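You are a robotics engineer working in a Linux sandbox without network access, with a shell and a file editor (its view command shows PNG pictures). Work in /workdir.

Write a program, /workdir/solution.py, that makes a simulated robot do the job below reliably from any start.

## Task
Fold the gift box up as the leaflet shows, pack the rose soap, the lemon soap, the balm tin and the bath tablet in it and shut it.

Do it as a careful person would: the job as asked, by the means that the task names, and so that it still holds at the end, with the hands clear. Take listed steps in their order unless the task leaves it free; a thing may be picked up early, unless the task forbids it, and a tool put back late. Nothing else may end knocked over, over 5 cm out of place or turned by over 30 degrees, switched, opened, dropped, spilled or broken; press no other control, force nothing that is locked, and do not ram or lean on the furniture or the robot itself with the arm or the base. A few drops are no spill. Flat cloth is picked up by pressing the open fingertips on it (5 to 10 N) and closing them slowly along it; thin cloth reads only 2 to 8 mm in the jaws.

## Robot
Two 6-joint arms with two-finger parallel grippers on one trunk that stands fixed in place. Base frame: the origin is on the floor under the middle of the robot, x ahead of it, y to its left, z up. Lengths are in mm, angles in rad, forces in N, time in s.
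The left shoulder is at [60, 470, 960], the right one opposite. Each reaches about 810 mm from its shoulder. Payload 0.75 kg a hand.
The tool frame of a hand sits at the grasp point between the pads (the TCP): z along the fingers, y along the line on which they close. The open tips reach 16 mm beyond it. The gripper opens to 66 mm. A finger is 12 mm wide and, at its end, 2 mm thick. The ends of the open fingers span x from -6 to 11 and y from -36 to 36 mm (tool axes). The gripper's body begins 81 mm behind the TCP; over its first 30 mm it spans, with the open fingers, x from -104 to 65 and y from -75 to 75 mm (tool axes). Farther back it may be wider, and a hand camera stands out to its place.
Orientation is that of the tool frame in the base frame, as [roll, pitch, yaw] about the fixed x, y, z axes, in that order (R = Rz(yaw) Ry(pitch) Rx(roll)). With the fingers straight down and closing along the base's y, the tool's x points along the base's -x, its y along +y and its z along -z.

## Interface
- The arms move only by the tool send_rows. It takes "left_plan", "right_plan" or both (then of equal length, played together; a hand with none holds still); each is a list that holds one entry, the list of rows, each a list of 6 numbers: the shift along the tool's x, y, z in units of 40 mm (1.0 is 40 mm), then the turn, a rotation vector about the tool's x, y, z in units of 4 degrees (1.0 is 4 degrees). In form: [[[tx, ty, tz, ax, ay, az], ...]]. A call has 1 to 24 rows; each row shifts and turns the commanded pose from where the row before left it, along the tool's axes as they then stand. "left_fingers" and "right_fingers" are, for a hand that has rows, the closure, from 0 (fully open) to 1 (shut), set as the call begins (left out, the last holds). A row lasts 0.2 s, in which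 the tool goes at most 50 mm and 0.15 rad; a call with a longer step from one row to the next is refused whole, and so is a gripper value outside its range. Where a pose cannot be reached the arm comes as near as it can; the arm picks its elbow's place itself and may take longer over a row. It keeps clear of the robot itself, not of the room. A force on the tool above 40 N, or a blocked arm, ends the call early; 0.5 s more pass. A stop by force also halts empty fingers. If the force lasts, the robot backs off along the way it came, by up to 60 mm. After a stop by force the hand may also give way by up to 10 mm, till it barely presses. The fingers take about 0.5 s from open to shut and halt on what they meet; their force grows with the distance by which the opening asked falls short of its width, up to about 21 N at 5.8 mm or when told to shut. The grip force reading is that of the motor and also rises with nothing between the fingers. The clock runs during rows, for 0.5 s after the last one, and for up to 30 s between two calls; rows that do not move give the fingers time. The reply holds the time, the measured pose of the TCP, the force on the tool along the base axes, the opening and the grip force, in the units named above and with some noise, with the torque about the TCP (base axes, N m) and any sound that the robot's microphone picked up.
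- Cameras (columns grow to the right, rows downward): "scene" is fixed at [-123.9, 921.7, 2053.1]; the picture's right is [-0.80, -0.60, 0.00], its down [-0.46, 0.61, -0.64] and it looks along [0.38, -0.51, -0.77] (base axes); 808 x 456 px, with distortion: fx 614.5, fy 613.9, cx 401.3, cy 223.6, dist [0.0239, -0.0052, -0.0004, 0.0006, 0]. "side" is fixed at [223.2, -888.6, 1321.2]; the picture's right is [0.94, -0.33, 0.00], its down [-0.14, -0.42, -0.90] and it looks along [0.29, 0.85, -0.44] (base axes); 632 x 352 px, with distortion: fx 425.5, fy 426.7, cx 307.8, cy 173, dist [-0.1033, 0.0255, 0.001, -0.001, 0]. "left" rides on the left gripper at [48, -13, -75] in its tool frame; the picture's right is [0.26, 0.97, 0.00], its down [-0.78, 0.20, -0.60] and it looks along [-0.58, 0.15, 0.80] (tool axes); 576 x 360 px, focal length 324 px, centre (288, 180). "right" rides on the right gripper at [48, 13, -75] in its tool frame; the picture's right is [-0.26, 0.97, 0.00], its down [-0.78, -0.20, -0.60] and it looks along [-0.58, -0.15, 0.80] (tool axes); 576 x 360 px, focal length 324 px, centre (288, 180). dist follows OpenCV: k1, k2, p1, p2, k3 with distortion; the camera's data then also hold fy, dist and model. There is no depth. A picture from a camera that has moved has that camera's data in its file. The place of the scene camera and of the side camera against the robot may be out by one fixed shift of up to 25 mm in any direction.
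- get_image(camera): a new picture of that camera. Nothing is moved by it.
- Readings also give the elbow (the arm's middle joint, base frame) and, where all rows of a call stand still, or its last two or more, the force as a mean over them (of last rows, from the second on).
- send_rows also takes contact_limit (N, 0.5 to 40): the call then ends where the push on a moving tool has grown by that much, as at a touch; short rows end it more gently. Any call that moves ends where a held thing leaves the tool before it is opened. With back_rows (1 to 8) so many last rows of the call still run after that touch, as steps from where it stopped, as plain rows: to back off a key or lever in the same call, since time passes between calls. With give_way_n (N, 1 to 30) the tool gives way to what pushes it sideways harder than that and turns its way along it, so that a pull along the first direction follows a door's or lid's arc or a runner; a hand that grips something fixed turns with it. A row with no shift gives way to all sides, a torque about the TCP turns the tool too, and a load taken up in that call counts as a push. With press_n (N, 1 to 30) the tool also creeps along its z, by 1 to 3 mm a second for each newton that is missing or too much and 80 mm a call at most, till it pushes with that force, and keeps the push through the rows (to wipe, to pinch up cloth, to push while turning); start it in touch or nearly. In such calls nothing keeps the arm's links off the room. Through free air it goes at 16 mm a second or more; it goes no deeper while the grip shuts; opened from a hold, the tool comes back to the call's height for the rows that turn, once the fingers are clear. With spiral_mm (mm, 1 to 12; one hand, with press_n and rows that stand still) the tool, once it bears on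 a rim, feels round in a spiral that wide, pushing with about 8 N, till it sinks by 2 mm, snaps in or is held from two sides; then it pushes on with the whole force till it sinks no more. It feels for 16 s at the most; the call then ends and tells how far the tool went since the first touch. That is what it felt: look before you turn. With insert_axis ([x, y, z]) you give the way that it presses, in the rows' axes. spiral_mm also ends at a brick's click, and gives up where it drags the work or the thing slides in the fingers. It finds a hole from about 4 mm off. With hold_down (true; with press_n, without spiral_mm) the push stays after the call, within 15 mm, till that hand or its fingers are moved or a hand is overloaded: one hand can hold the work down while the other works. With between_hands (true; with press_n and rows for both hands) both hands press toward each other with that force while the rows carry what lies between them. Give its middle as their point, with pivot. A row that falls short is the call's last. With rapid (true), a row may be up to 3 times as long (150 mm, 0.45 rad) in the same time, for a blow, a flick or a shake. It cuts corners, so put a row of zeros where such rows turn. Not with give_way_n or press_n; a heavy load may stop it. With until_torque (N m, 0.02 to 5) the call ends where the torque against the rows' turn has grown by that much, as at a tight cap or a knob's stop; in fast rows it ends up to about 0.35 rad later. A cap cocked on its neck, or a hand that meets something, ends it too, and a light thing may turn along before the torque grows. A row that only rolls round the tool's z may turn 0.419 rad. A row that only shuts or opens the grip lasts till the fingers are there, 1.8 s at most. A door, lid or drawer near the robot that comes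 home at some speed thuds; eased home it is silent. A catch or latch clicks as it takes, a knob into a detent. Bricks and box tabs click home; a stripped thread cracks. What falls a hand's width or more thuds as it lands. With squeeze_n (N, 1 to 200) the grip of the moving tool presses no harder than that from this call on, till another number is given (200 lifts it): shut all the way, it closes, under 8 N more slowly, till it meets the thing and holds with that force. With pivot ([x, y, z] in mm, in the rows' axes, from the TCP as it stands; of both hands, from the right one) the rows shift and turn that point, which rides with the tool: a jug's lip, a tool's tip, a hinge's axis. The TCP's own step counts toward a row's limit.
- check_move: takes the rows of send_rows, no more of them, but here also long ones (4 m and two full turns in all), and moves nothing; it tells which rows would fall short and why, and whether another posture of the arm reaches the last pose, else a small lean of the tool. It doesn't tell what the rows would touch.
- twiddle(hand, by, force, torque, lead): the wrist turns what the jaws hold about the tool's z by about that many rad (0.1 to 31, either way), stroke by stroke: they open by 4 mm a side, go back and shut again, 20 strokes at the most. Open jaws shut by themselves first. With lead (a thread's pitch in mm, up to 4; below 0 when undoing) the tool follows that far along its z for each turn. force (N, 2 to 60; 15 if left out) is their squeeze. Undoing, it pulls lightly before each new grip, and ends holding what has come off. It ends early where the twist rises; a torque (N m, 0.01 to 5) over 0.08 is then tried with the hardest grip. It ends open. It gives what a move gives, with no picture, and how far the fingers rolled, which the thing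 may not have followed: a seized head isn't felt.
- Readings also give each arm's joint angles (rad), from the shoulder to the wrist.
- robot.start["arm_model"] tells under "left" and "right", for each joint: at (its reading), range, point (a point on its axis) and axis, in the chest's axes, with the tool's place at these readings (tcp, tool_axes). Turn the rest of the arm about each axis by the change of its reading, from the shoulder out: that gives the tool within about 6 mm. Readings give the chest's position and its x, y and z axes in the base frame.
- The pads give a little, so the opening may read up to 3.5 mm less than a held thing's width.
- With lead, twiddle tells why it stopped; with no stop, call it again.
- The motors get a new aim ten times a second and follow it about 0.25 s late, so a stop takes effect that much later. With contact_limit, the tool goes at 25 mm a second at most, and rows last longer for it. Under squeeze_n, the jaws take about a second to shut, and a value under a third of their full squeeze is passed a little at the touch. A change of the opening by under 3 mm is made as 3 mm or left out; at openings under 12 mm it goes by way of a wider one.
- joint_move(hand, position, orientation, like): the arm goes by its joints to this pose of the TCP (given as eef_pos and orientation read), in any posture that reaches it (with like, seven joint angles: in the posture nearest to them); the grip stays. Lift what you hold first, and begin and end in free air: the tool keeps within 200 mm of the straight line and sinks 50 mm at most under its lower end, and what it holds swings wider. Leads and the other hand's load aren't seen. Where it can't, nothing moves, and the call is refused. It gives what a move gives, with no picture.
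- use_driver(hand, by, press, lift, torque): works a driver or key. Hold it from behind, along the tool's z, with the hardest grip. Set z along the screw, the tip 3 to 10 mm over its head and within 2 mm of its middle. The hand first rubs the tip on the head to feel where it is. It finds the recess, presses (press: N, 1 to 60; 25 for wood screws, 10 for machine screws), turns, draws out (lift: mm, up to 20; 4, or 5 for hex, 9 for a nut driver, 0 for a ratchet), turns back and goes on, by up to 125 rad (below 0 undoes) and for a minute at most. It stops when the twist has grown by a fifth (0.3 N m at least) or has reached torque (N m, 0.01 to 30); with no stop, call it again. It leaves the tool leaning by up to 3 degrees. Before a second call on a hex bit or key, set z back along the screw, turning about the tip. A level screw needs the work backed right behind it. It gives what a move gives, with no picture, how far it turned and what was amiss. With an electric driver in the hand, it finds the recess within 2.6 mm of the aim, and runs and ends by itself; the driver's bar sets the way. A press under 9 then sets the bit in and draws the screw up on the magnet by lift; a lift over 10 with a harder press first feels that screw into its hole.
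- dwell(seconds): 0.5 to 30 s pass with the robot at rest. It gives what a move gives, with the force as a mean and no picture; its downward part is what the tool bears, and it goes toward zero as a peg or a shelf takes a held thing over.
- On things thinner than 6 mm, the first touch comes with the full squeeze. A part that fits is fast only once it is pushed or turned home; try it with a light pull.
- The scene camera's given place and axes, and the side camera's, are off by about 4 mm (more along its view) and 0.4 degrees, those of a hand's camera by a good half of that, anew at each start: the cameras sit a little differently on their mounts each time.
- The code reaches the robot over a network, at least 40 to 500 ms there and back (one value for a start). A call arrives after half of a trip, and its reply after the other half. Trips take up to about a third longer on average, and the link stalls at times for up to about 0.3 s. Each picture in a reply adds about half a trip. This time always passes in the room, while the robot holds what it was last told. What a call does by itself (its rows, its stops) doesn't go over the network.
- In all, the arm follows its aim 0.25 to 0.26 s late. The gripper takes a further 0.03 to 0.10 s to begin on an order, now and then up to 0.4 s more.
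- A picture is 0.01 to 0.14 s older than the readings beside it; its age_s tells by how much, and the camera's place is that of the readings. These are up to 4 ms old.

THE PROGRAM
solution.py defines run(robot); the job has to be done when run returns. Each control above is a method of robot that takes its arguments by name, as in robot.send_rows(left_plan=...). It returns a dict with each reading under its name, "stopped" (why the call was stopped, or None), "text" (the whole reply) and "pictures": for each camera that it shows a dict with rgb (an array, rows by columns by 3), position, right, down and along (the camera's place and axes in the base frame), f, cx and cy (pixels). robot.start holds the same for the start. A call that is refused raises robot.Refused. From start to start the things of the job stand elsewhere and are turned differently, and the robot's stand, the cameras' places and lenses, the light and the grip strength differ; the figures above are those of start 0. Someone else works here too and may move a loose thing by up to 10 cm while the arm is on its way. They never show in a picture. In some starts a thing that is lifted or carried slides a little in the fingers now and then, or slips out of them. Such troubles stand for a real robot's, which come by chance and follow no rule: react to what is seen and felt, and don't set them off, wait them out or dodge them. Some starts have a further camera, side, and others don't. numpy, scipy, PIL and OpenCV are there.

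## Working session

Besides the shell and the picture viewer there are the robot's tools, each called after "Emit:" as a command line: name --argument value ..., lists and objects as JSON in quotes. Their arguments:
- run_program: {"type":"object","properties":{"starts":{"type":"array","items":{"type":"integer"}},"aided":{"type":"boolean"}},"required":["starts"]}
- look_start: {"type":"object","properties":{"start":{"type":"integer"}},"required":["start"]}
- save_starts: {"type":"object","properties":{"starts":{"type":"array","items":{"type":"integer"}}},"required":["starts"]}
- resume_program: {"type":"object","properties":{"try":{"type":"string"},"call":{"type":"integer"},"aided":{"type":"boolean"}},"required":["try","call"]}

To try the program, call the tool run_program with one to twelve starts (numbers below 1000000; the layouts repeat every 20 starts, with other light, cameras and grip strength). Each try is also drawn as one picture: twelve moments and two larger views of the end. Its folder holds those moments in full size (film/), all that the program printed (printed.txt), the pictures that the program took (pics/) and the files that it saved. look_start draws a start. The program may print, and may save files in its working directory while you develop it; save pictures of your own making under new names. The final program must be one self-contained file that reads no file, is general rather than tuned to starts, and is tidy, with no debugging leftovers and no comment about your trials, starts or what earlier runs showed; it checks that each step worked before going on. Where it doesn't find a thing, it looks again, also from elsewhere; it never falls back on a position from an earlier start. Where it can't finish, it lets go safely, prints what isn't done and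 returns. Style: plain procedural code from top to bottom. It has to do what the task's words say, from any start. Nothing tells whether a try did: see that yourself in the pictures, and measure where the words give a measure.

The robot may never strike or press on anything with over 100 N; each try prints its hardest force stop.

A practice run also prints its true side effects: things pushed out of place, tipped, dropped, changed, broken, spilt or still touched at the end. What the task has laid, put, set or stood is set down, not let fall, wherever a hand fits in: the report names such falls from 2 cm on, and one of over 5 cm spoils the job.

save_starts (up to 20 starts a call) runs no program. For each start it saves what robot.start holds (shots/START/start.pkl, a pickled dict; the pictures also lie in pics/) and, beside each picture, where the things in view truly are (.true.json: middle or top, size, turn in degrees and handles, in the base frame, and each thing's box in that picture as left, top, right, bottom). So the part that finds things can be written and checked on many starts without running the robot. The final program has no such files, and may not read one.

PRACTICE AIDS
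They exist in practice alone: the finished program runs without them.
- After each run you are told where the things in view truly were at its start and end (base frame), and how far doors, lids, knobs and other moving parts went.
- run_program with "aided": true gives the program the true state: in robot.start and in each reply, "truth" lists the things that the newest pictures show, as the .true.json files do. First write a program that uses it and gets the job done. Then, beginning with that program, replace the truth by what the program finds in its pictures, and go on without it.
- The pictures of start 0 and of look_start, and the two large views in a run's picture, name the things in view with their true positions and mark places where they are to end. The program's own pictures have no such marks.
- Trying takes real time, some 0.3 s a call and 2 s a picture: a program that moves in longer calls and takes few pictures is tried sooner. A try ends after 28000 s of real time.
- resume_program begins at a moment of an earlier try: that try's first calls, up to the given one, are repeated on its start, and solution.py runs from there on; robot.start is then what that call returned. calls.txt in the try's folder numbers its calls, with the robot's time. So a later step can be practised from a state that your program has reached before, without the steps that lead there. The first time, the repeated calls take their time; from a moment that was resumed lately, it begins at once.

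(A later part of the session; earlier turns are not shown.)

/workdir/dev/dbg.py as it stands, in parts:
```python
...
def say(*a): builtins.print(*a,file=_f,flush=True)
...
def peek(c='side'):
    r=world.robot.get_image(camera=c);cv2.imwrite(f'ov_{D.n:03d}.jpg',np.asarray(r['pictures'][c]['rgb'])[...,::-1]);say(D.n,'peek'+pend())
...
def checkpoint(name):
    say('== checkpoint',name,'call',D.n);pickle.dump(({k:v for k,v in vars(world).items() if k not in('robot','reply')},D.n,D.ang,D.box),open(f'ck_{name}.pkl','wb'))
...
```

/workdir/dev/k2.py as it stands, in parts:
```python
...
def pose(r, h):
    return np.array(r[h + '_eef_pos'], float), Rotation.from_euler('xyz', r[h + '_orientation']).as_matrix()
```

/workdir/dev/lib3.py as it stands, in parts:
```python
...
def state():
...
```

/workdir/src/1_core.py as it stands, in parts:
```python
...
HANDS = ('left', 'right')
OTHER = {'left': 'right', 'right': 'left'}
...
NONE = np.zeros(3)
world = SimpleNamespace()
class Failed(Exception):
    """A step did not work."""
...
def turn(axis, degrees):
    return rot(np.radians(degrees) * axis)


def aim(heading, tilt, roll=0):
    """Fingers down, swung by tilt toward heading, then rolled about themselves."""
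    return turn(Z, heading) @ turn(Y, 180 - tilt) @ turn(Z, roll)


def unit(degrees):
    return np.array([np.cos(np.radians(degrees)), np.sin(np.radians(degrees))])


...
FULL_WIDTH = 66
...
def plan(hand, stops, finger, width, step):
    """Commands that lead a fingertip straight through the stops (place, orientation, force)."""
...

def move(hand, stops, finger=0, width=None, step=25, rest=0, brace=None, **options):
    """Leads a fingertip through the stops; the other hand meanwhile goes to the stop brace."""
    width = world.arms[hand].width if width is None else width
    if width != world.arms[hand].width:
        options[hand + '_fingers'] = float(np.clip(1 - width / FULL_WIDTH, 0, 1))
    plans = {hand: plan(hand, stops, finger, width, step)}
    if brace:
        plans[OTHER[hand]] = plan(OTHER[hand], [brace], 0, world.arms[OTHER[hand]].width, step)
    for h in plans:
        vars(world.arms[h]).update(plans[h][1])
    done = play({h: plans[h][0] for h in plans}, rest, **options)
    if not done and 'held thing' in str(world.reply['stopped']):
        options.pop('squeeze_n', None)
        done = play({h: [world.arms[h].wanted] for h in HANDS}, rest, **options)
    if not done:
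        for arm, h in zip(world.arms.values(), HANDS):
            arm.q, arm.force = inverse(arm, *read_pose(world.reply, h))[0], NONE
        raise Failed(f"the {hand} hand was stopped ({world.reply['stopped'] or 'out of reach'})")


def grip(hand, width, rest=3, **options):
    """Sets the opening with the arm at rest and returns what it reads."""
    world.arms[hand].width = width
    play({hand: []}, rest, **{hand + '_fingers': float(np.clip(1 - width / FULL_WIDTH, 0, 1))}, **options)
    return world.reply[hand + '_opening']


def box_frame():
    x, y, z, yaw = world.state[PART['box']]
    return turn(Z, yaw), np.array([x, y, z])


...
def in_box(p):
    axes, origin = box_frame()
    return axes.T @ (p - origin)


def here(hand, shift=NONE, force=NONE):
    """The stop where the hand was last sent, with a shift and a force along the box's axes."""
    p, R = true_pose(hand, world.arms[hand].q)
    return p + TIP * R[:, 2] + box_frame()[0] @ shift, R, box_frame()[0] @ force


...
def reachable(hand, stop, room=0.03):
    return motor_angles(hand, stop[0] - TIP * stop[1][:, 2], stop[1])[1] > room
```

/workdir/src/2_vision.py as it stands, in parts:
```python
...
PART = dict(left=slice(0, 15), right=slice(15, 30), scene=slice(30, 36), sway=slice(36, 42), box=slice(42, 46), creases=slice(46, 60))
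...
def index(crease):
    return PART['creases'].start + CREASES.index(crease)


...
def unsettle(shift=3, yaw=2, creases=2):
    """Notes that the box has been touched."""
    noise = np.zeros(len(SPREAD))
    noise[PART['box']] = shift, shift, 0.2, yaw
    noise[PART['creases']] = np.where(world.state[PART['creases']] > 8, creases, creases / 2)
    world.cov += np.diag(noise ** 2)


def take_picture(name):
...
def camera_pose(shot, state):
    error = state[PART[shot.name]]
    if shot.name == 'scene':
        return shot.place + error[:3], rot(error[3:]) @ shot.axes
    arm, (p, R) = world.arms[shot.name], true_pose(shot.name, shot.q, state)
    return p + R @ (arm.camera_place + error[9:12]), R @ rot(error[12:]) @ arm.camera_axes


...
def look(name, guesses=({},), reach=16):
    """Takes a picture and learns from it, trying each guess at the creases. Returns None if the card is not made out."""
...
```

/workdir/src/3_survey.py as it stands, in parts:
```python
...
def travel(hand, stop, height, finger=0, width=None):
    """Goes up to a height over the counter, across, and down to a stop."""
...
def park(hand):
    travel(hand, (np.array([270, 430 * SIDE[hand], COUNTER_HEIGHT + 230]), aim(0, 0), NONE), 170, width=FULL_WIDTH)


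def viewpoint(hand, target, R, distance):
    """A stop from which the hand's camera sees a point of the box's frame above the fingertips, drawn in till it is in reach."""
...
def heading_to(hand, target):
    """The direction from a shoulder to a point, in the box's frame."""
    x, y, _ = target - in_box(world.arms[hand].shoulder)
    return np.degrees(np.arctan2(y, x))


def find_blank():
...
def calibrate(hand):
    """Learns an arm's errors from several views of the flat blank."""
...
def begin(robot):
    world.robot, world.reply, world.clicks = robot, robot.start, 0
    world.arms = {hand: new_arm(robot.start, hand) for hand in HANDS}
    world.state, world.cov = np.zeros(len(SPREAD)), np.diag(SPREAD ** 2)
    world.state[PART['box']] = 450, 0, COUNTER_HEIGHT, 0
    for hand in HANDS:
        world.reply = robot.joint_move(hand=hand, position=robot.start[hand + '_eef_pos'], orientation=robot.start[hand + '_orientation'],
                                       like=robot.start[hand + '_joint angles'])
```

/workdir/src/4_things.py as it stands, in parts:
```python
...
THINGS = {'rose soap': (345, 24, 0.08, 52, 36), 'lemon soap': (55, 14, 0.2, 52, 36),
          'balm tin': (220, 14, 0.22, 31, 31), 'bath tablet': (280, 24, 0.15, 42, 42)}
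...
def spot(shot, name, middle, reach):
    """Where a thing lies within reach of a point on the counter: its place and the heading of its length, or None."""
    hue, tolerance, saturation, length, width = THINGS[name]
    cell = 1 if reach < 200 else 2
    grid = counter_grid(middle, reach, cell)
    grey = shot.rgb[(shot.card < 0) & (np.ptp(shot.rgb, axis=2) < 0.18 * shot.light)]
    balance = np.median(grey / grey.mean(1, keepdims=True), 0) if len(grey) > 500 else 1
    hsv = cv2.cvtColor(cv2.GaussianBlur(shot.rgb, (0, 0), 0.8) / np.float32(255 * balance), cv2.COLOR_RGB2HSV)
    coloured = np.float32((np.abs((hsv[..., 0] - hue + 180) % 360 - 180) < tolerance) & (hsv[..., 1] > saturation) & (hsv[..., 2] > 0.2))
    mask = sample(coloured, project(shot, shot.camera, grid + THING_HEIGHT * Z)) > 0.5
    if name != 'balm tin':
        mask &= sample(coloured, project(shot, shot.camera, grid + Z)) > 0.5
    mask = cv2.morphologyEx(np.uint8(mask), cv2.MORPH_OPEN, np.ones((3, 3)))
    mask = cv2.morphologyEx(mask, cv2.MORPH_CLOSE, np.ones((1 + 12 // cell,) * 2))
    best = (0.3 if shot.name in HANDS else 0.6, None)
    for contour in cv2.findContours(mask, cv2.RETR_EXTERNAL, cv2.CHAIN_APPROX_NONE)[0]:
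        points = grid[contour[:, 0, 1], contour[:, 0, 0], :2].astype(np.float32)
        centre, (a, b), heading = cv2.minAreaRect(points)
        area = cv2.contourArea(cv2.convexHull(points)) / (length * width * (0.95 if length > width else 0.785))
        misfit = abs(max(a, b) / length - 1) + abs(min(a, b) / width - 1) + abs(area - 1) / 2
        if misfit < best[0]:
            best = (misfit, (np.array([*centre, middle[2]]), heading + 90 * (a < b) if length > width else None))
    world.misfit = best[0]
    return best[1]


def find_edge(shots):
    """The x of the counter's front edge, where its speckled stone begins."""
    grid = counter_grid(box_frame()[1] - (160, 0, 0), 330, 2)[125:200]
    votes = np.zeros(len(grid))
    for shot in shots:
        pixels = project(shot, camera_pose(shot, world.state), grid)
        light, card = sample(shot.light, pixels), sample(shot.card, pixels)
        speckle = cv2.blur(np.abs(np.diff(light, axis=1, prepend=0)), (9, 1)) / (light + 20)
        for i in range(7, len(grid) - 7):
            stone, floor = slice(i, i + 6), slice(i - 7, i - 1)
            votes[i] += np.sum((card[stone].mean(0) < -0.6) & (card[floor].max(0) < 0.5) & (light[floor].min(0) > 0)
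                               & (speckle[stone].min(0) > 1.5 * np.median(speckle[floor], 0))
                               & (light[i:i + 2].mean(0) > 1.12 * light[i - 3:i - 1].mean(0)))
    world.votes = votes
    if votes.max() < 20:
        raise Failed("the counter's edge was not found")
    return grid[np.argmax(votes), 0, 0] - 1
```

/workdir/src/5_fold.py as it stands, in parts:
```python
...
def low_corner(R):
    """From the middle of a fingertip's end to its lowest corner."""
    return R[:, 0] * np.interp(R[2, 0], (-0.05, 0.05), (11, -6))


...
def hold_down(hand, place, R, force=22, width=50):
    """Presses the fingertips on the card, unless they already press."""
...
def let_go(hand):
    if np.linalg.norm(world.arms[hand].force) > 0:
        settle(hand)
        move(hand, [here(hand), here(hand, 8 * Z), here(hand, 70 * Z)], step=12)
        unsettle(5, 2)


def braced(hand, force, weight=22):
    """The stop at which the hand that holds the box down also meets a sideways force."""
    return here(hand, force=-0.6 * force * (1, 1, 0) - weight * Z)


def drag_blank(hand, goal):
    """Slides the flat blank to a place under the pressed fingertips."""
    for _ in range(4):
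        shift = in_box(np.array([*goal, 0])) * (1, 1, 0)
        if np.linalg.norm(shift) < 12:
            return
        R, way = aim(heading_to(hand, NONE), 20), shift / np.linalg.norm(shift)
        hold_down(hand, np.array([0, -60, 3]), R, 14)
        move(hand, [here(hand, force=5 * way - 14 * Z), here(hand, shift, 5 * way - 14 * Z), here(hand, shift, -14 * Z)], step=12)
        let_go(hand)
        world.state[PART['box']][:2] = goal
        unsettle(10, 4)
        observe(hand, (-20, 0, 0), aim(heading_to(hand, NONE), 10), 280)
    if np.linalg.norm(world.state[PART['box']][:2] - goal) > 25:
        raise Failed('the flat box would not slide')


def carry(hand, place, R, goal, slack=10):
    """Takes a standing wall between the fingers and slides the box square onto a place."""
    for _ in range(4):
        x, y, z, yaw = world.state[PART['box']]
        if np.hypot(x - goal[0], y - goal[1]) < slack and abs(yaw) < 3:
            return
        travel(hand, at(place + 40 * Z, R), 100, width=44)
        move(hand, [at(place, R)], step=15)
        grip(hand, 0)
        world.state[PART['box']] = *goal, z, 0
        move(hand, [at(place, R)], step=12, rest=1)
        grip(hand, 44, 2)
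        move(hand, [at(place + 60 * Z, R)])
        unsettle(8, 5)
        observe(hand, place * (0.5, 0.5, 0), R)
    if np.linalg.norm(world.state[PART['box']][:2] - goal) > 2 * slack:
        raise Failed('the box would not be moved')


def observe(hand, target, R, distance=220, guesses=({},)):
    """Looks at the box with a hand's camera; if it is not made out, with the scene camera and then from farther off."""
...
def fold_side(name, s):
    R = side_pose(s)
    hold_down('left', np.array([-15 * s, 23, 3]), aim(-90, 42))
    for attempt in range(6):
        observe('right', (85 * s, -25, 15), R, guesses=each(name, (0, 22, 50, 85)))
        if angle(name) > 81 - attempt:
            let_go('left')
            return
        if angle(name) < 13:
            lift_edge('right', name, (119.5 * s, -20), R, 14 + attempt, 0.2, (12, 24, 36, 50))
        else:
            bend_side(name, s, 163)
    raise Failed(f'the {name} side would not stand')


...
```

```bash
cd /workdir && cat dev/b.sh dev/dbg.py dev/m.py dev/fake.py dev/dry.py dev/off.py; ls runs | tail -8
```

```text
#!/bin/sh
# usage: b.sh [ck.pkl] < test code
cd /workdir
cat src/*.py dev/dbg.py > solution.py
python3 -c "
import sys,zlib,base64
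print('CK=%r'%(base64.b64encode(zlib.compress(open(sys.argv[1],'rb').read())) if len(sys.argv)>1 else None))" $1 >> solution.py
cat >> solution.py
python3 -m py_compile solution.py
# ======== development only
import pickle,zlib,base64,builtins,traceback
np.set_printoptions(precision=1,suppress=True,linewidth=200)
_f=open('out.txt','w');D=SimpleNamespace(n=0,ang={},say=1,box=None,things={},shots=[],res=None,pend='')
def say(*a): builtins.print(*a,file=_f,flush=True)
def print(*a): builtins.print(*a);say('PRINT',*a)
SIM={'front wall':'front','wall top':'top','inner wall':'inner','back wall':'back','lid':'lid','lid flap':'flap','left side':'far','right side':'near','left front ear':'far front ear','right front ear':'near front ear','left back ear':'far back ear','right back ear':'near back ear','left lid wing':'far wing','right lid wing':'near wing'}
def short(n): return n if ' ' not in n else ''.join(w[0] for w in n.split())
def note(r):
    D.fresh={}
    for x in r.get('truth') or []:
        D.things[x['name']]=x
        if x['name']=='gift box':
            b=(*x['centre'][:2],x['yaw']%360-180,x['tilt'])
            if D.box is None or np.abs(np.array(b)-D.box).max()>1.5: D.box=b;D.pend+=' box(%.0f,%.0f y%.0f t%.0f)'%b
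        elif x['name'][9:] in SIM and 'now' in x:
            n=SIM[x['name'][9:]];D.fresh[n]=x['now']
            if abs(x['now']-D.ang.get(n,0))>1.5: D.ang[n]=x['now'];D.pend+=f" {short(n)}={x['now']:.0f}"
def pend(): s=D.pend;D.pend='';return s
class Spy:
    def __init__(s,robot): s.r=robot;s.start=robot.start;s.Refused=robot.Refused
    def __getattr__(s,k):
        def call(**a):
            D.n+=1;r=getattr(s.r,k)(**a);note(r)
            if k=='get_image': D.pic=r['pictures'][a['camera']]
            else:
                ex=[l for l in r['text'].split('\n') if l.strip() and not l.startswith(('left','right','time','chest','truth'))]
                if ex: D.pend+=' !!'+' '.join(ex)[:160]
            return r
        return call
_move,_look,_grip,_fit,_take=move,look,grip,fit,take_picture
def move(hand,stops,finger=0,width=None,step=25,*a,**k):
    try: _move(hand,stops,finger,width,step,*a,**k)
    finally:
        w=in_box(stops[-1][0]);e=felt_tip(hand,finger)-w
        if D.say and (step<20 or D.pend or np.abs(e).max()>6): say(f"{D.n} {hand[0]}{w.round().astype(int).tolist()} e{e.round().astype(int).tolist()} o{world.reply[hand+'_opening']:.0f}".replace(', ',' ')+pend())
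def grip(hand,width,*a,**k):
    r=_grip(hand,width,*a,**k)
    if D.say: say(f'{D.n} grip {hand[0]} {width:.0f}->{r:.1f}'+pend())
    return r
def fit(*a,**k):
    r=_fit(*a,**k);D.res.append(r) if D.res is not None else 0;return r
def take_picture(name):
    D.shot=_take(name);D.shots.append((D.n,name,D.pic,world.state.copy(),world.cov.copy(),dict(D.ang),dict(D.fresh),world.arms[name].force if name in HANDS else NONE));return D.shot
def overlay(shot,state):
    im=np.ascontiguousarray(shot.rgb[...,::-1].clip(0,255).astype(np.uint8));pa,fl,px,nr,cut=visible_rim(shot,state)
    if len(px):
        o,f=match_rim(shot,px,nr,cut,3)
        for u,g in zip(px,f&(np.abs(o)<1.5)): cv2.circle(im,tuple(int(v) for v in np.round(u)),1,(0,255,255) if g else (0,0,255),-1)
    return im
def look(name,*a,**k):
    D.res=[];b=world.state[PART['box']].copy();s=_look(name,*a,**k);r=max(D.res,key=lambda r:r.score)
    d=' '.join(f'{short(n)}={angle(n):.0f}/{v:.0f}' for n,v in D.fresh.items() if abs(angle(n)-v)>3.5)
    say(f"{D.n} LOOK {name} {'' if s else 'FAILED '}n{len(D.res)} hits{r.hits} {r.share:.2f} m{r.missing:.2f} {world.state[PART['box']]} d{world.state[PART['box']]-b} {d}"+pend())
    cv2.imwrite(f'ov_{D.n:03d}.jpg',overlay(D.shot,world.state));D.res=None;return s
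def peek(c='side'):
    r=world.robot.get_image(camera=c);cv2.imwrite(f'ov_{D.n:03d}.jpg',np.asarray(r['pictures'][c]['rgb'])[...,::-1]);say(D.n,'peek'+pend())
def angles(): say('   ',' '.join(f'{short(k)}={v:.0f}({angle(k):.0f})' for k,v in D.ang.items()))
def checkpoint(name):
    say('== checkpoint',name,'call',D.n);pickle.dump(({k:v for k,v in vars(world).items() if k not in('robot','reply')},D.n,D.ang,D.box),open(f'ck_{name}.pkl','wb'))
def run(robot):
    robot=Spy(robot);note(robot.start)
    try:
        if CK:
            w,D.n,D.ang,D.box=pickle.loads(zlib.decompress(base64.b64decode(CK)));vars(world).update(w);world.robot=robot;world.reply=robot.start
        test(robot)
    except Exception: say(traceback.format_exc()[-900:]);peek('scene')
    pickle.dump((vars(world).get('arms'),D.shots),open('shots.pkl','wb'))
import sys,glob,cv2,numpy as np
# m.py rundir cols scale [first last | list]
d=sorted(glob.glob('/workdir/runs/'+sys.argv[1]+'*'))[-1];cols=int(sys.argv[2]);sc=float(sys.argv[3]);f=sorted(glob.glob(d+'/ov_*.jpg'))
if len(sys.argv)>4:
    a=sys.argv[4]
    if ':' in a: lo,hi=[int(v) if v else None for v in a.split(':')];f=[x for x in f if (lo or 0)<=int(x[-7:-4])<=(hi or 999)]
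    else: f=[d+'/ov_%03d.jpg'%int(v) for v in sys.argv[4:]]
ims=[]
for x in f:
    im=cv2.resize(cv2.imread(x),(int(576*sc),int(360*sc)),interpolation=cv2.INTER_AREA);cv2.putText(im,x[-7:-4],(2,14),0,.5,(255,0,255),2);ims.append(im)
ims+=[ims[0]*0]*(-len(ims)%cols);cv2.imwrite('/workdir/v/a.png',np.vstack([np.hstack(ims[i:i+cols]) for i in range(0,len(ims),cols)]))
"""fake robot: follows its commands exactly; pictures are blank"""
import numpy as np,pickle
from scipy.spatial.transform import Rotation
class Fake:
    class Refused(Exception): pass
    def __init__(s,st): s.start=st;s.r={k:v for k,v in st.items() if k not in('pictures','arm_model')};s.r['stopped']=None;s.r['text']='';s.rows=0;s.calls=0
    def joint_move(s,**k): return dict(s.r)
    def dwell(s,**k): return dict(s.r)
    def get_image(s,camera): return dict(pictures={camera:s.start['pictures'][camera]})
    def send_rows(s,**k):
        s.calls+=1
        for h in('left','right'):
            if h+'_plan' not in k: continue
            p=np.array(s.r[h+'_eef_pos'],float);R=Rotation.from_euler('xyz',s.r[h+'_orientation']);rows=k[h+'_plan'][0];assert 0<len(rows)<=24
            for row in rows:
                row=np.array(row,float);assert np.linalg.norm(row[:3])*40<=50 and np.linalg.norm(row[3:])*np.radians(4)<=.15
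                p=p+R.apply(row[:3]*40);R=R*Rotation.from_rotvec(row[3:]*np.radians(4))
            s.r[h+'_eef_pos']=list(p);s.r[h+'_orientation']=list(R.as_euler('xyz'))
            if h+'_fingers' in k: s.r[h+'_opening']=66*(1-k[h+'_fingers'])
        s.rows+=len(rows);return dict(s.r)
import sys;sys.path.insert(0,'/workdir/dev');from off import *;import off,fake
st=start(5);M=SimpleNamespace()
def _look(*a,**k): return True
off.look=_look
_plan=off.plan
def plan2(hand,stops,finger,width,step):
    for p,R,F in stops:
        q,room=motor_angles(hand,p-R@tip_lever(finger,width),R)
        if room<M.room: M.room=room;M.why=(hand[0],in_box(p).round().astype(int).tolist(),np.degrees(q).round().astype(int).tolist())
    return _plan(hand,stops,finger,width,200)
off.plan=plan2
off.play=lambda *a,**k:True
off.felt_tip=lambda h,f=0:in_box(here(h)[0]+here(h)[1][:,1]*f*world.arms[h].width/2)
off.settle=lambda h:0
def grid(name,f,xs,ys,ang={},yaw=0,why=None):
    print(name,'   y=',ys)
    for x in xs:
        o=[]
        for y in ys:
            setup(st);world.state[42:46]=x,y,838,yaw;expect(ang);M.room=9
            for h in HANDS: park(h)
            try: f()
            except Failed as e:
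                if 'reach' not in str(e): print(e)
            o.append('%4d'%max(-99,M.room*100))
            if why==(x,y): w=M.why
        print('  x',x,*o)
    if why: print('   ',w)
"""offline harness: loads src into one namespace"""
import glob,pickle,json,numpy as np,time
np.set_printoptions(precision=1,suppress=True,linewidth=220)
exec(compile(''.join(open(f).read() for f in sorted(glob.glob('/workdir/src/*.py'))),'src','exec'))
class Pics:
    def get_image(s,camera): return {'pictures':{camera:s.pic}}
def setup(st):
    world.robot=Pics();world.reply=st;world.clicks=0;world.arms={h:new_arm(st,h) for h in HANDS};world.state=np.zeros(60);world.cov=np.diag(SPREAD**2);world.state[PART['box']]=400,0,COUNTER_HEIGHT,0
def start(s): return pickle.load(open(f'/workdir/shots/{s}/start.pkl','rb'))
def truth(s): return {x['name']:x for f in glob.glob(f'/workdir/shots/{s}/pics/*.true.json') for x in json.load(open(f))['things']}
def draw(shot,state,sc=1):
    im=np.ascontiguousarray(cv2.resize(shot.rgb[...,::-1].clip(0,255).astype(np.uint8),None,fx=sc,fy=sc))
    pa,fl,px,nr,cut=visible_rim(shot,state)
    if len(px):
        o,f=match_rim(shot,px,nr,cut,3)
        for u,g in zip(px,f&(np.abs(o)<1.5)): cv2.circle(im,tuple(int(v) for v in np.round((u+.5)*sc-.5)),1,(0,255,255) if g else (0,0,255),-1)
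    return im
074_start4
074_start5
075_start0
075_start36
075_start4
075_start5
076_start38
076_start5
```

```bash
cd /workdir && python3 - <<'E'
s=open('src/4_things.py').read()
s=s.replace("    world.misfit = best[0]\n","").replace("    world.votes = votes\n","")
s+='''def glance(name):
    shot = take_picture(name)
    shot.camera = camera_pose(shot, world.state)
    return shot


def on_counter(x, y):
    return np.array([x, y, box_frame()[1][2]])


def find_things(names):
    """Notes where things lie, by the scene camera; what that does not show is sought with the left hand's camera."""
    park('left')
    shot, missing = glance('scene'), list(names)
    for y in (0, 200, 0, 400, -200, None):
        for name in list(missing):
            found = spot(shot, name, on_counter(world.edge + 150, y or 0), 500)
            if found:
                world.things[name] = found
                missing.remove(name)
        if not missing:
            return
        if y is not None:
            target = in_box(on_counter(world.edge + 130, y))
            travel('left', viewpoint('left', target, aim(heading_to('left', target), 15), 340), 200, width=FULL_WIDTH)
            shot = glance('left')
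    raise Failed(f'the {missing[0]} was not found')


def thing_stop(place, heading, lean, height):
    """The left hand's stop at a thing whose length points along heading, with the fingertips at a height over its underside."""
    R = turn(Z, heading - 90) @ turn(X, -lean) @ aim(0, 0, 90)
    return place + (height - low_corner(R)[2]) * Z + 8 * R[:, 2] * (1, 1, 0), R, NONE


def grasp_for(name, goal):
    """The heading and the least lean at which the left hand reaches both a thing and its goal."""
    place, heading = world.things[name]
    headings = (90, 110, 130) if heading is None else sorted((heading % 180, heading % 180 - 180, heading % 180 + 180), key=lambda h: abs(h - 100))
    for lean in range(8, 40, 4):
        for heading in headings:
            if all(reachable('left', thing_stop(*where, lean, height), 0.08) for where in ((place, heading), goal) for height in (3, 70)):
                return heading, lean
    raise Failed(f'the {name} is out of reach')


def pick(name, goal):
    """Takes a thing in the left hand, looking at it from just above first. Returns how it is held, or None if it is not."""
    for _ in range(4):
        place, (heading, lean) = world.things[name][0], grasp_for(name, goal)
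        travel('left', thing_stop(place + 25 * np.r_[unit(heading), 0], heading, lean, 75), 90, width=FULL_WIDTH)
        found = spot(glance('left'), name, place, 130)
        if not found:
            find_things([name])
            continue
        world.things[name] = found
        if np.linalg.norm(found[0] - place) < 20:
            break
    else:
        return None
    place, (heading, lean) = found[0], grasp_for(name, goal)
    size = max(THINGS[name][4], 41 * (found[1] is None))
    move('left', [thing_stop(place, heading, lean, height) for height in (35, 3)], width=size + 20, step=12, rest=1)
    if abs(grip('left', 0, 5, squeeze_n=10) - size + 1) < 5:
        return place, heading, lean
    grip('left', FULL_WIDTH, squeeze_n=200)
    move('left', [thing_stop(place, heading, lean, 60)])
    return None


def shift_thing(name, goal, clearance):
    """Sets a thing down at goal (place, heading), carrying it no higher than it must."""
    for _ in range(5):
        held = pick(name, goal)
        if not held:
            continue
        (place, heading, lean), size = held, world.reply['left_opening']
        world.things[name] = goal[0], world.things[name][1] and goal[1]
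        way = [thing_stop(place, heading, lean, 3 + clearance), thing_stop(*goal, lean, 3 + clearance - (goal[0] - place)[2]),
               thing_stop(*goal, lean, 14), thing_stop(*goal, lean, 2)]
        try:
            move('left', way, step=20, rest=1, slip_ends=True)
            arrived = world.reply['left_opening'] > size - 8
        except Failed:
            arrived = False
            if world.reply['left_opening'] > size - 8:
                raise
        grip('left', min(size + 16, FULL_WIDTH), squeeze_n=200)
        move('left', [here('left', 60 * Z)])
        if arrived:
            return
        find_things([name])
    raise Failed(f'the {name} could not be carried')


def clear_things(line):
    """Puts the things that lie where the box is to be folded into a row beyond a line on the left."""
    for name in sorted(THINGS, key=lambda name: -world.things[name][0][1]):
        place = world.things[name][0]
        if place[1] < line:
            others = np.array([world.things[other][0] for other in THINGS if other != name])
            row = [on_counter(world.edge + x, line + y) for y in (25, 75) for x in (240, 175, 110, 45)]
            shift_thing(name, (max(row, key=lambda p: min(np.linalg.norm(others - p, axis=1).min(), 60)), 90), 27)


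'''
open('src/4_things.py','w').write(s)
s=open('src/1_core.py').read()
s=s.replace("rest=0, brace=None, **options):","rest=0, brace=None, slip_ends=False, **options):").replace("if not done and 'held thing' in","if not done and not slip_ends and 'held thing' in")
open('src/1_core.py','w').write(s)
s=open('src/3_survey.py').read()
s=s.replace("world.robot, world.reply, world.clicks = robot, robot.start, 0","world.robot, world.reply, world.clicks, world.things = robot, robot.start, 0, {}")
s=s.rstrip()+'''


def survey():
    find_blank()
    for hand in HANDS:
        park(hand)
    shots = []
    for hand in HANDS:
        shots += calibrate(hand)
        park(hand)
    world.edge = find_edge(shots)
    look('scene')
    find_things(THINGS)


'''
open('src/3_survey.py','w').write(s)
s=open('src/5_fold.py').read()
a=s.index('def drag_blank');b=s.index('def carry')
s=s[:a]+'''def box_is_at(goal, slack):
    x, y, z, yaw = world.state[PART['box']]
    return np.hypot(x - goal[0], y - goal[1]) < slack and abs(yaw) < slack / 3


def drag_blank(goal):
    """Slides the flat blank square onto a place under the right hand's pressed fingertips."""
    for _ in range(4):
        if box_is_at(goal, 10):
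            return
        hold_down('right', np.array([0, -60, 3]), aim(heading_to('right', NONE), 20), 14, 60)
        (p, R, _), (axes, origin) = here('right'), box_frame()
        p_end = on_counter(*goal) + in_box(p)
        force = 4 * (p_end - p) / max(np.linalg.norm(p_end - p), 5) - 14 * Z
        move('right', [(p, R, force), (p_end, axes.T @ R, force), (p_end, axes.T @ R, -14 * Z)], step=12)
        world.state[PART['box']] = *goal, origin[2], 0
        let_go('right')
        unsettle(10, 4)
        observe('right', (-20, 0, 0), aim(heading_to('right', NONE), 10), 280)
    if not box_is_at(goal, 25):
        raise Failed('the flat box would not slide')


'''+s[b:]
s=s.replace('''        x, y, z, yaw = world.state[PART['box']]
        if np.hypot(x - goal[0], y - goal[1]) < slack and abs(yaw) < 3:
            return
''','''        if box_is_at(goal, slack):
            return
''').replace("world.state[PART['box']] = *goal, z, 0","world.state[PART['box']] = *on_counter(*goal), 0").replace("    if np.linalg.norm(world.state[PART['box']][:2] - goal) > 2 * slack:","    if not box_is_at(goal, 2 * slack):")
open('src/5_fold.py','w').write(s)
E
sh dev/b.sh <<'E'
def things():
    for n in THINGS: say('  ',n,world.things[n][0],world.things[n][1],D.things.get(n,{}).get('centre'),D.things.get(n,{}).get('yaw'))
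def test(robot):
    D.say=0
    begin(robot);survey();say('edge',world.edge);things();checkpoint('survey');D.say=1
    clear_things(265);park('left');peek('scene');things();checkpoint('clear')
    x=world.edge+140
    drag_blank((x,max(-110,-110+0.9*(x-420))));checkpoint('drag')
E
```

```text
(no output)
```

Emit:
run_program --starts '[5,19,16]' --aided true

```text
start 5: the program ran to its end; ended at 80 s after 42 calls; force stops 0; side effects: none; picture: runs/077_start5/film.png
truly, at the start (base frame, mm): gift box middle [410.0, -100.0, 839.0], turned 180.0 degrees; rose soap middle [441.0, 216.0, 847.0], turned -105.0 degrees; gift box inside top [410.0, -102.0, 841.0], turned 180.0 degrees; lemon soap middle [341.0, 139.0, 847.0], turned -80.0 degrees; balm tin middle [426.0, 142.0, 847.0], turned -7.0 degrees; bath tablet middle [355.0, 224.0, 847.0], turned -4.0 degrees; gift box right front ear middle [312.0, 5.0, 839.0], turned to -0.0 degrees (shut 90.0, open 0.0); gift box right side middle [312.0, -100.0, 839.0], turned to 0.0 degrees (shut 90.0, open 0.0); gift box front wall middle [410.0, 3.0, 839.0], turned to -0.0 degrees (shut 90.0, open 0.0); gift box wall top middle [410.0, 28.0, 839.0], turned to 0.0 degrees (shut 90.0, open 0.0); gift box inner wall middle [410.0, 52.0, 839.0], turned to 0.0 degrees (shut 90.0, open 0.0); gift box right back ear middle [312.0, -203.0, 839.0], turned to 0.0 degrees (shut 90.0, open 0.0); UV steriliser start button middle [543.0, 300.0, 868.0], slid to -0.0 (shut 0.0, open 2.0); gift box back wall middle [410.0, -204.0, 839.0], turned to -0.0 degrees (shut 90.0, open 0.0); gift box left front ear middle [508.0, 5.0, 839.0], turned to -0.0 degrees (shut 90.0, open 0.0); gift box left side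 middle [508.0, -100.0, 839.0], turned to 0.0 degrees (shut 90.0, open 0.0)
truly, at the end (base frame, mm): gift box middle [410.0, -100.0, 839.0], turned 180.0 degrees; rose soap middle [441.0, 216.0, 847.0], turned -105.0 degrees; gift box inside top [410.0, -102.0, 841.0], turned 180.0 degrees; lemon soap middle [341.0, 139.0, 847.0], turned -80.0 degrees; balm tin middle [426.0, 142.0, 847.0], turned -7.0 degrees; bath tablet middle [493.0, 294.0, 847.0], turned -4.0 degrees; UV steriliser start button middle [546.0, 300.0, 868.0], slid to -0.0 (shut 0.0, open 2.0); UV steriliser lid middle [601.0, 370.0, 905.0], turned to -0.0 degrees (shut 0.0, open 105.0); UV steriliser middle [602.0, 370.0, 868.0], turned -89.0 degrees; make-up brush middle [624.0, 215.0, 849.0], turned -90.0 degrees; make-up drawer middle [450.0, 227.0, 703.0], slid to 0.0 (shut 0.0, open 360.0); gift box inner wall middle [410.0, 52.0, 839.0], turned to 0.0 degrees (shut 90.0, open 0.0); gift box right lid wing middle [322.0, -304.0, 839.0], turned to 0.0 degrees (shut 90.0, open 0.0); gift box lid flap middle [410.0, -395.0, 839.0], turned to 0.0 degrees (shut 90.0, open 0.0); gift box wall top middle [410.0, 28.0, 839.0], turned to 0.0 degrees (shut 90.0, open 0.0); gift box left front ear middle [508.0, 5.0, 839.0], turned to -0.0 degrees (shut 90.0, open 0.0)
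truly, parts that move: gift box right front ear turns from 90 (shut) to 0 (open) degrees: -0 at the start, -0 to -0 on the way, -0 at the end; gift box right side turns from 90 (shut) to 0 (open) degrees: 0 at the start, 0 to 0 on the way, 0 at the end; gift box front wall turns from 90 (shut) to 0 (open) degrees: -0 at the start, -0 to -0 on the way, -0 at the end; gift box wall top turns from 90 (shut) to 0 (open) degrees: 0 at the start, 0 to 0 on the way, 0 at the end; gift box inner wall turns from 90 (shut) to 0 (open) degrees: 0 at the start, 0 to 0 on the way, 0 at the end; gift box right back ear turns from 90 (shut) to 0 (open) degrees: 0 at the start, 0 to 0 on the way, 0 at the end; UV steriliser start button slides from 0 (shut) to 2 (open) mm: -0 at the start, -0 to -0 on the way, -0 at the end; gift box back wall turns from 90 (shut) to 0 (open) degrees: -0 at the start, -0 to -0 on the way, -0 at the end

start 19: the program ran to its end; ended at 188 s after 88 calls; force stops 0; side effects: none; picture: runs/077_start19/film.png
truly, at the start (base frame, mm): gift box middle [434.0, -258.0, 839.0], turned 164.0 degrees; rose soap middle [497.0, 76.0, 847.0], turned -85.0 degrees; gift box inside top [434.0, -259.0, 841.0], turned 164.0 degrees; lemon soap middle [409.0, -16.0, 847.0], turned -78.0 degrees; balm tin middle [485.0, -11.0, 847.0], turned -6.0 degrees; bath tablet middle [422.0, 79.0, 847.0], turned 20.0 degrees; gift box right side middle [340.0, -231.0, 839.0], turned to 0.0 degrees (shut 90.0, open 0.0); gift box right front ear middle [369.0, -130.0, 839.0], turned to -0.0 degrees (shut 90.0, open 0.0); gift box right back ear middle [312.0, -330.0, 839.0], turned to 0.0 degrees (shut 90.0, open 0.0); gift box front wall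 middle [462.0, -158.0, 839.0], turned to -0.0 degrees (shut 90.0, open 0.0); gift box wall top middle [469.0, -134.0, 839.0], turned to 0.0 degrees (shut 90.0, open 0.0); gift box inner wall middle [476.0, -111.0, 839.0], turned to 0.0 degrees (shut 90.0, open 0.0); gift box back wall middle [406.0, -357.0, 839.0], turned to -0.0 degrees (shut 90.0, open 0.0); gift box right lid wing middle [294.0, -430.0, 839.0], turned to 0.0 degrees (shut 90.0, open 0.0); gift box left side middle [529.0, -285.0, 839.0], turned to 0.0 degrees (shut 90.0, open 0.0); gift box left front ear middle [557.0, -183.0, 839.0], turned to -0.0 degrees (shut 90.0, open 0.0)
truly, at the end (base frame, mm): gift box middle [462.0, -103.0, 840.0], turned 172.0 degrees; rose soap middle [479.0, 293.0, 847.0], turned -90.0 degrees; gift box inside top [462.0, -105.0, 841.0], turned 172.0 degrees; lemon soap middle [349.0, 289.0, 847.0], turned -90.0 degrees; balm tin middle [414.0, 293.0, 847.0], turned -26.0 degrees; bath tablet middle [544.0, 295.0, 847.0], turned 22.0 degrees; gift box right back ear middle [351.0, -191.0, 840.0], turned to 0.1 degrees (shut 90.0, open 0.0); gift box right side middle [365.0, -89.0, 840.0], turned to 0.1 degrees (shut 90.0, open 0.0); gift box back wall middle [447.0, -205.0, 840.0], turned to 0.1 degrees (shut 90.0, open 0.0); gift box right lid wing middle [346.0, -293.0, 840.0], turned to 0.0 degrees (shut 90.0, open 0.0); gift box right front ear middle [380.0, 15.0, 840.0], turned to 0.1 degrees (shut 90.0, open 0.0); gift box lid middle [433.0, -302.0, 840.0], turned to -0.1 degrees (shut 90.0, open 0.0); gift box front wall middle [477.0, -1.0, 840.0], turned to 0.3 degrees (shut 90.0, open 0.0); gift box wall top middle [480.0, 24.0, 840.0], turned to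 -0.0 degrees (shut 90.0, open 0.0); gift box left back ear middle [544.0, -219.0, 840.0], turned to 0.1 degrees (shut 90.0, open 0.0); gift box left side middle [559.0, -117.0, 840.0], turned to 0.1 degrees (shut 90.0, open 0.0)
truly, parts that move: gift box right side turns from 90 (shut) to 0 (open) degrees: 0 at the start, 0 to 0.1 on the way, 0.1 at the end; gift box right front ear turns from 90 (shut) to 0 (open) degrees: -0 at the start, -0 to 0.1 on the way, 0.1 at the end; gift box right back ear turns from 90 (shut) to 0 (open) degrees: 0 at the start, 0 to 0.1 on the way, 0.1 at the end; gift box front wall turns from 90 (shut) to 0 (open) degrees: -0 at the start, -0 to 0.3 on the way, 0.3 at the end; gift box wall top turns from 90 (shut) to 0 (open) degrees: 0 at the start, 0 to 0 on the way, -0 at the end; gift box inner wall turns from 90 (shut) to 0 (open) degrees: 0 at the start, 0 to 0 on the way, -0 at the end; gift box back wall turns from 90 (shut) to 0 (open) degrees: -0 at the start, -0 to 0.1 on the way, 0.1 at the end; gift box right lid wing turns from 90 (shut) to 0 (open) degrees: 0 at the start, 0 to 0 on the way, 0 at the end

start 16: the program ran to its end; ended at 196 s after 103 calls; force stops 0; side effects: none; picture: runs/077_start16/film.png
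truly, at the start (base frame, mm): gift box middle [483.0, -100.0, 839.0], turned 159.0 degrees; rose soap middle [529.0, 217.0, 847.0], turned -101.0 degrees; gift box inside top [482.0, -102.0, 841.0], turned 159.0 degrees; lemon soap middle [453.0, 136.0, 847.0], turned -89.0 degrees; balm tin middle [556.0, 129.0, 847.0], turned 4.0 degrees; bath tablet middle [440.0, 241.0, 847.0], turned 2.0 degrees; gift box right back ear middle [355.0, -161.0, 839.0], turned to 0.0 degrees (shut 90.0, open 0.0); gift box right side middle [391.0, -65.0, 839.0], turned to -0.0 degrees (shut 90.0, open 0.0); gift box right lid wing middle [328.0, -260.0, 839.0], turned to 0.0 degrees (shut 90.0, open 0.0); gift box back wall middle [446.0, -197.0, 839.0], turned to -0.0 degrees (shut 90.0, open 0.0); gift box lid middle [412.0, -288.0, 839.0], turned to -0.0 degrees (shut 90.0, open 0.0); gift box right front ear middle [428.0, 33.0, 839.0], turned to -0.0 degrees (shut 90.0, open 0.0); gift box left back ear middle [538.0, -231.0, 839.0], turned to 0.0 degrees (shut 90.0, open 0.0); gift box front wall middle [519.0, -3.0, 839.0], turned to -0.0 degrees (shut 90.0, open 0.0); gift box lid flap middle [379.0, -376.0, 839.0], turned to 0.0 degrees (shut 90.0, open 0.0); gift box left side middle [574.0, -135.0, 839.0], turned to 0.0 degrees (shut 90.0, open 0.0)
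truly, at the end (base frame, mm): gift box middle [511.0, -59.0, 840.0], turned 165.0 degrees; rose soap middle [530.0, 290.0, 847.0], turned -90.0 degrees; gift box inside top [511.0, -61.0, 841.0], turned 165.0 degrees; lemon soap middle [464.0, 290.0, 847.0], turned -90.0 degrees; balm tin middle [401.0, 290.0, 847.0], turned -15.0 degrees; bath tablet middle [595.0, 291.0, 847.0], turned 3.0 degrees; gift box right back ear middle [390.0, -133.0, 840.0], turned to 0.1 degrees (shut 90.0, open 0.0); gift box right side middle [416.0, -34.0, 840.0], turned to 0.1 degrees (shut 90.0, open 0.0); gift box back wall middle [485.0, -159.0, 840.0], turned to 0.0 degrees (shut 90.0, open 0.0); gift box right lid wing middle [373.0, -234.0, 840.0], turned to 0.0 degrees (shut 90.0, open 0.0); gift box lid middle [459.0, -254.0, 840.0], turned to -0.0 degrees (shut 90.0, open 0.0); gift box right front ear middle [444.0, 68.0, 840.0], turned to 0.0 degrees (shut 90.0, open 0.0); gift box front wall middle [538.0, 40.0, 840.0], turned to 0.2 degrees (shut 90.0, open 0.0); gift box left back ear middle [579.0, -184.0, 840.0], turned to 0.1 degrees (shut 90.0, open 0.0); gift box left side middle [606.0, -85.0, 840.0], turned to 0.1 degrees (shut 90.0, open 0.0); gift box wall top middle [544.0, 64.0, 840.0], turned to -0.0 degrees (shut 90.0, open 0.0)
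truly, parts that move: gift box right back ear turns from 90 (shut) to 0 (open) degrees: 0 at the start, 0 to 0.1 on the way, 0.1 at the end; gift box right side turns from 90 (shut) to 0 (open) degrees: -0 at the start, -0 to 0.1 on the way, 0.1 at the end; gift box right lid wing turns from 90 (shut) to 0 (open) degrees: 0 at the start, 0 to 0 on the way, 0 at the end; gift box back wall turns from 90 (shut) to 0 (open) degrees: -0 at the start, -0 to 0.1 on the way, 0 at the end; gift box lid turns from 90 (shut) to 0 (open) degrees: -0 at the start, -0.1 to -0 on the way, -0 at the end; gift box right front ear turns from 90 (shut) to 0 (open) degrees: -0 at the start, -0 to -0 on the way, 0 at the end; gift box left back ear turns from 90 (shut) to 0 (open) degrees: 0 at the start, 0 to 0.1 on the way, 0.1 at the end; gift box front wall turns from 90 (shut) to 0 (open) degrees: -0 at the start, -0 to 0.2 on the way, 0.2 at the end
```

```bash
cd /workdir && for s in 5 19 16; do echo "--- $s"; sed -n '/^edge/,$p' runs/077_start$s/out.txt | cut -c1-170 | grep -v '^[0-9]* l\[' | head -50; done
```

```text
--- 5
edge 252.8025507101671
   rose soap [806.8 158.2 837. ] 167.90524291992188 [441.0, 216.0, 847.0] -105.0
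   lemon soap [ 632.2 -416.1  837. ] 143.13010025024414 [341.0, 139.0, 847.0] -80.0
   balm tin [423.8 140.  837. ] None [426.0, 142.0, 847.0] -7.0
   bath tablet [353.8 221.  837. ] None [355.0, 224.0, 847.0] -4.0
== checkpoint survey call 34
38 grip l 0->40.6
40 grip l 57->56.1
 recent call last):
  File "solution.py", line 1126, in run
    test(robot)
    ~~~~^^^^^^^
  File "solution.py", line 1135, in test
    clear_things(265);park('left');peek('scene');things();checkpoint('clear')
    ~~~~~~~~~~~~^^^^^
  File "solution.py", line 842, in clear_things
    shift_thing(name, (max(row, key=lambda p: min(np.linalg.norm(others - p, axis=1).min(), 60)), 90), 27)
    ~~~~~~~~~~~^^^^^^^^^^^^^^^^^^^^^^^^^^^^^^^^^^^^^^^^^^^^^^^^^^^^^^^^^^^^^^^^^^^^^^^^^^^^^^^^^^^^^^^^^^^
  File "solution.py", line 813, in shift_thing
    held = pick(name, goal)
  File "solution.py", line 789, in pick
    place, (heading, lean) = world.things[name][0], grasp_for(name, goal)
                                                    ~~~~~~~~~^^^^^^^^^^^^
  File "solution.py", line 783, in grasp_for
    raise Failed(f'the {name} is out of reach')
<run_path>.Failed: the rose soap is out of reach

42 peek
--- 19
edge 302.9606082314884
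   rose soap [490.9  71.3 836.8] 97.59464359283447 [497.0, 76.0, 847.0] -85.0
   lemon soap [403.4 -19.9 836.8] 104.03624439239502 [409.0, -16.0, 847.0] -78.0
   balm tin [481.  -12.  836.8] None [485.0, -11.0, 847.0] -6.0
   bath tablet [417.   76.  836.8] None [422.0, 79.0, 847.0] 20.0
== checkpoint survey call 30
34 grip l 0->40.9
36 grip l 57->56.4
41 grip l 0->35.3
43 grip l 51->51.5
52 grip l 0->39.6
54 grip l 56->55.4
59 grip l 0->35.3
61 grip l 51->51.5
64 peek
   rose soap [478.  290.  836.8] 90 [479.0, 293.0, 847.0] -90.0
   lemon soap [348.  290.  836.8] 90 [349.0, 289.0, 847.0] -90.0
   balm tin [413.  290.  836.8] None [414.0, 293.0, 847.0] -26.0
   bath tablet [543.  290.  836.8] None [544.0, 295.0, 847.0] 22.0
== checkpoint clear call 64
66 r[7 -53 7] e[-1 -1 0] o60
67 r[-12 119 7] e[6 -12 -1] o60 box(469,-135 y-12 t0)
68 r[10 -66 76] e[-1 -1 1] o60
70 LOOK right n2 hits266 0.78 m0.00 [ 463.5 -136.1  836.8  -11.8] d[ 20.6 -46.7  -0.  -11.8] 
72 r[6 -52 7] e[0 -1 0] o60
73 r[-13 -8 7] e[10 -15 -1] o59 box(466,-114 y-10 t0)
74 r[13 -68 76] e[-1 -1 0] o60
76 LOOK right n2 hits260 0.74 m0.00 [ 460.7 -115.   836.7  -10.2] d[ 17.7 -25.6  -0.  -10.2] 
78 r[6 -52 7] e[1 -3 0] o60
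79 r[-6 -28 7] e[9 -13 -1] o59 box(464,-106 y-9 t0)
80 r[13 -66 76] e[0 0 0] o60
82 LOOK right n1 hits197 0.55 m0.00 [ 457.8 -106.9  836.7   -8.4] d[ 14.9 -17.5  -0.   -8.4] 
84 r[7 -52 7] e[0 -1 0] o60
85 r[-3 -35 7] e[6 -11 0] o59 box(462,-103 y-8 t0)
86 r[11 -64 76] e[0 0 0] o60
88 LOOK right n1 hits249 0.71 m0.00 [ 456.3 -104.7  836.7   -8.1] d[ 13.3 -15.4   0.   -8.1] 
== checkpoint drag call 88
--- 16
edge 349.5750803330222
   rose soap [521.2 219.8 839.1] 79.99201965332031 [529.0, 217.0, 847.0] -101.0
   lemon soap [445.6 138.  839.1] 90.0 [453.0, 136.0, 847.0] -89.0
   balm tin [548.6 129.  839.1] None [556.0, 129.0, 847.0] 4.0
   bath tablet [432.1 243.5 839.1] None [440.0, 241.0, 847.0] 2.0
== checkpoint survey call 34
38 grip l 0->40.3
40 grip l 56->56.4
45 grip l 0->0.0
46 grip l 66->65.7
59 grip l 0->35.3
61 grip l 51->51.5
66 grip l 0->35.6
68 grip l 52->51.5
73 grip l 0->39.7
75 grip l 56->55.8
78 peek
   rose soap [524.6 290.  839.1] 90 [530.0, 290.0, 847.0] -90.0
   lemon soap [459.6 290.  839.1] 90 [464.0, 290.0, 847.0] -90.0
   balm tin [394.6 290.  839.1] None [401.0, 290.0, 847.0] -15.0
   bath tablet [589.6 290.  839.1] None [595.0, 291.0, 847.0] 3.0
== checkpoint clear call 78
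80 r[5 -51 7] e[-1 0 -1] o60
81 r[19 7 7] e[2 -6 -1] o59 box(510,-64 y-16 t0)
82 r[4 -57 76] e[1 0 1] o60
84 LOOK right n2 hits284 0.82 m0.00 [501.6 -61.2 839.  -16.5] d[ 12.1 -13.9  -0.  -16.5] 
86 r[5 -51 7] e[3 -2 -1] o60
87 r[4 -38 7] e[3 -6 -1] o60 box(510,-62 y-16 t0)
88 r[7 -58 76] e[1 0 0] o60
90 LOOK right n2 hits302 0.89 m0.00 [501.6 -60.1 839.  -16. ] d[ 12.  -12.7  -0.  -16. ] 
92 r[5 -51 7] e[3 -1 -1] o60
93 r[4 -39 7] e[3 -5 -1] o60
94 r[7 -57 76] e[3 0 0] o60
96 LOOK right n2 hits296 0.87 m0.00 [502.  -58.9 839.  -15.7] d[ 12.4 -11.6  -0.1 -15.7] 
98 r[5 -51 7] e[3 -2 -1] o60
99 r[4 -40 7] e[3 -5 -1] o60 box(510,-60 y-15 t0)
100 r[7 -56 76] e[3 1 -2] o60
102 LOOK right n2 hits288 0.86 m0.00 [502.1 -57.4 839.  -15.1] d[ 12.5 -10.   -0.  -15.1] 
Traceback (most recent call last):
  File "solution.py", line 1126, in run
    test(robot)
    ~~~~^^^^^^^
  File "solution.py", line 1137, in test
    drag_blank((x,max(-110,-110+0.9*(x-420))));checkpoint('drag')
    ~~~~~~~~~~^^^^^^^^^^^^^^^^^^^^^^^^^^^^^^^^
  File "solution.py", line 909, in drag_blank
    raise Failed('the flat box would not slide')
<run_path>.Failed: the flat box would not slide

103 peek
```

```bash
cd /workdir && sed -n '/^40 grip/,/^59 grip/p' runs/077_start16/out.txt | cut -c1-150; grep -n -i 'moved\|someone\|slip' runs/077_start16/*.txt | head; ls runs/077_start16/pics | head -40 | tr '\n' ' '
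```

```text
40 grip l 56->56.4
44 l[-70 316 5] e[-1 0 0] o56
45 grip l 0->0.0
46 grip l 66->65.7
58 l[-119 361 5] e[0 -2 0] o56
59 grip l 0->35.3
000_left.json 000_left.png 000_right.json 000_right.png 000_scene.json 000_scene.png 000_side.json 000_side.png 003_scene.json 003_scene.png 008_left.json 008_left.png 012_left.json 012_left.png 016_left.json 016_left.png 018_left.json 018_left.png 022_right.json 022_right.png 026_right.json 026_right.png 030_right.json 030_right.png 033_right.json 033_right.png 035_scene.json 035_scene.png 037_scene.json 037_scene.png 039_left.json 039_left.png 042_left.json 042_left.png 044_left.json 044_left.png 053_left.json 053_left.png 061_left.json 061_left.png 
```

```bash
cd /workdir && python3 - <<'E'
s=open('src/4_things.py').read()
a=s.index('def find_things');b=s.index('def thing_stop')
s=s[:a]+'''def find_things(names, y):
    """Notes where things lie, looking along the counter with the left hand's camera, first at y, and with the scene camera."""
    missing = list(names)
    for camera, shift in (('left', 0), ('scene', 0), ('left', 120), ('left', -150), ('left', -300), ('scene', 0)):
        middle = on_counter(world.edge + 130, np.clip(y + shift, -150, 520))
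        if camera == 'left':
            travel('left', viewpoint('left', in_box(middle), aim(heading_to('left', in_box(middle)), 15), 320), 170, width=FULL_WIDTH)
        else:
            park('left')
        shot = glance(camera)
        for name in list(missing):
            found = spot(shot, name, middle, 400)
            if found:
                world.things[name] = found
                missing.remove(name)
        if not missing:
            return
    raise Failed(f'the {missing[0]} was not found')


'''+s[b:]
s=s.replace("find_things([name])\n            continue","find_things([name], place[1])\n            continue").replace("        find_things([name])\n    raise","        find_things([name], (place + goal[0])[1] / 2)\n    raise")
s=s.replace("        if misfit < best[0]:","        if misfit < best[0] and centre[0] < world.edge + 330:")
open('src/4_things.py','w').write(s)
s=open('src/3_survey.py').read()
s=s.replace("find_things(THINGS)","find_things(THINGS, box_frame()[1][1] + 280)")
open('src/3_survey.py','w').write(s)
s=open('src/1_core.py').read()
s=s.replace("goes to the stop brace.","goes through the stops in brace.").replace("plan(OTHER[hand], [brace], 0","plan(OTHER[hand], brace, 0")
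open('src/1_core.py','w').write(s)
s=open('src/5_fold.py').read()
s=s.replace("    return here(hand, force=-0.6 * force * (1, 1, 0) - weight * Z)","    return [here(hand, force=-0.6 * force * (1, 1, 0) - weight * Z)]")
a=s.index('def drag_blank');b=s.index('def carry')
s=s[:a]+'''def drag_blank(goal):
    """Slides the flat blank square onto a place under both hands' pressed fingertips."""
    for _ in range(3):
        if box_is_at(goal, 15):
            return
        hold_down('left', np.array([0, 150, 3]), aim(heading_to('left', 150 * Y), 40), 9)
        hold_down('right', np.array([0, -200, 3]), aim(heading_to('right', -200 * Y), 15), 9)
        start, end, paths = world.state[PART['box']].copy(), np.r_[on_counter(*goal), 0], {}
        for hand in HANDS:
            p, R, _ = here(hand)
            places = [turn(Z, pose[3] - start[3]) @ (p - start[:3]) + pose[:3] for pose in np.linspace(start, end, 16)]
            way = (places[-1] - p) / max(np.linalg.norm(places[-1] - p), 5)
            paths[hand] = [(place, R, 10 * way - 9 * Z) for place in places] + [(places[-1], R, -9 * Z)]
        move('right', paths['right'], brace=paths['left'])
        world.state[PART['box']] = end
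        for hand in HANDS:
            let_go(hand)
        unsettle(10, 4)
        observe('right', (-20, 0, 0), aim(heading_to('right', NONE), 10), 280)
    if not box_is_at(goal, 30):
        raise Failed('the flat box would not slide')


'''+s[b:]
s=s.replace("hold_down('left', np.array([-15 * s, 23, 3]), aim(-90, 42))","hold_down('left', np.array([-15 * s, 23, 3]), aim(-90, 42))")
open('src/5_fold.py','w').write(s)
E
cat >> dev/dbg.py <<'E'
def things():
    for n in THINGS: say('  ',n,world.things[n][0],world.things[n][1] and round(world.things[n][1]),D.things.get(n,{}).get('centre'),D.things.get(n,{}).get('yaw'))
E
sh dev/b.sh <<'E'
def test(robot):
    D.say=0
    begin(robot);survey();say('edge',world.edge);things();checkpoint('survey')
    clear_things(265);checkpoint('clear');D.say=1
    x=world.edge+140
    drag_blank((x,max(-110,-110+0.9*(x-420))));checkpoint('drag')
    fold_side('near',-1);checkpoint('near')
E
```

```text
(no output)
```

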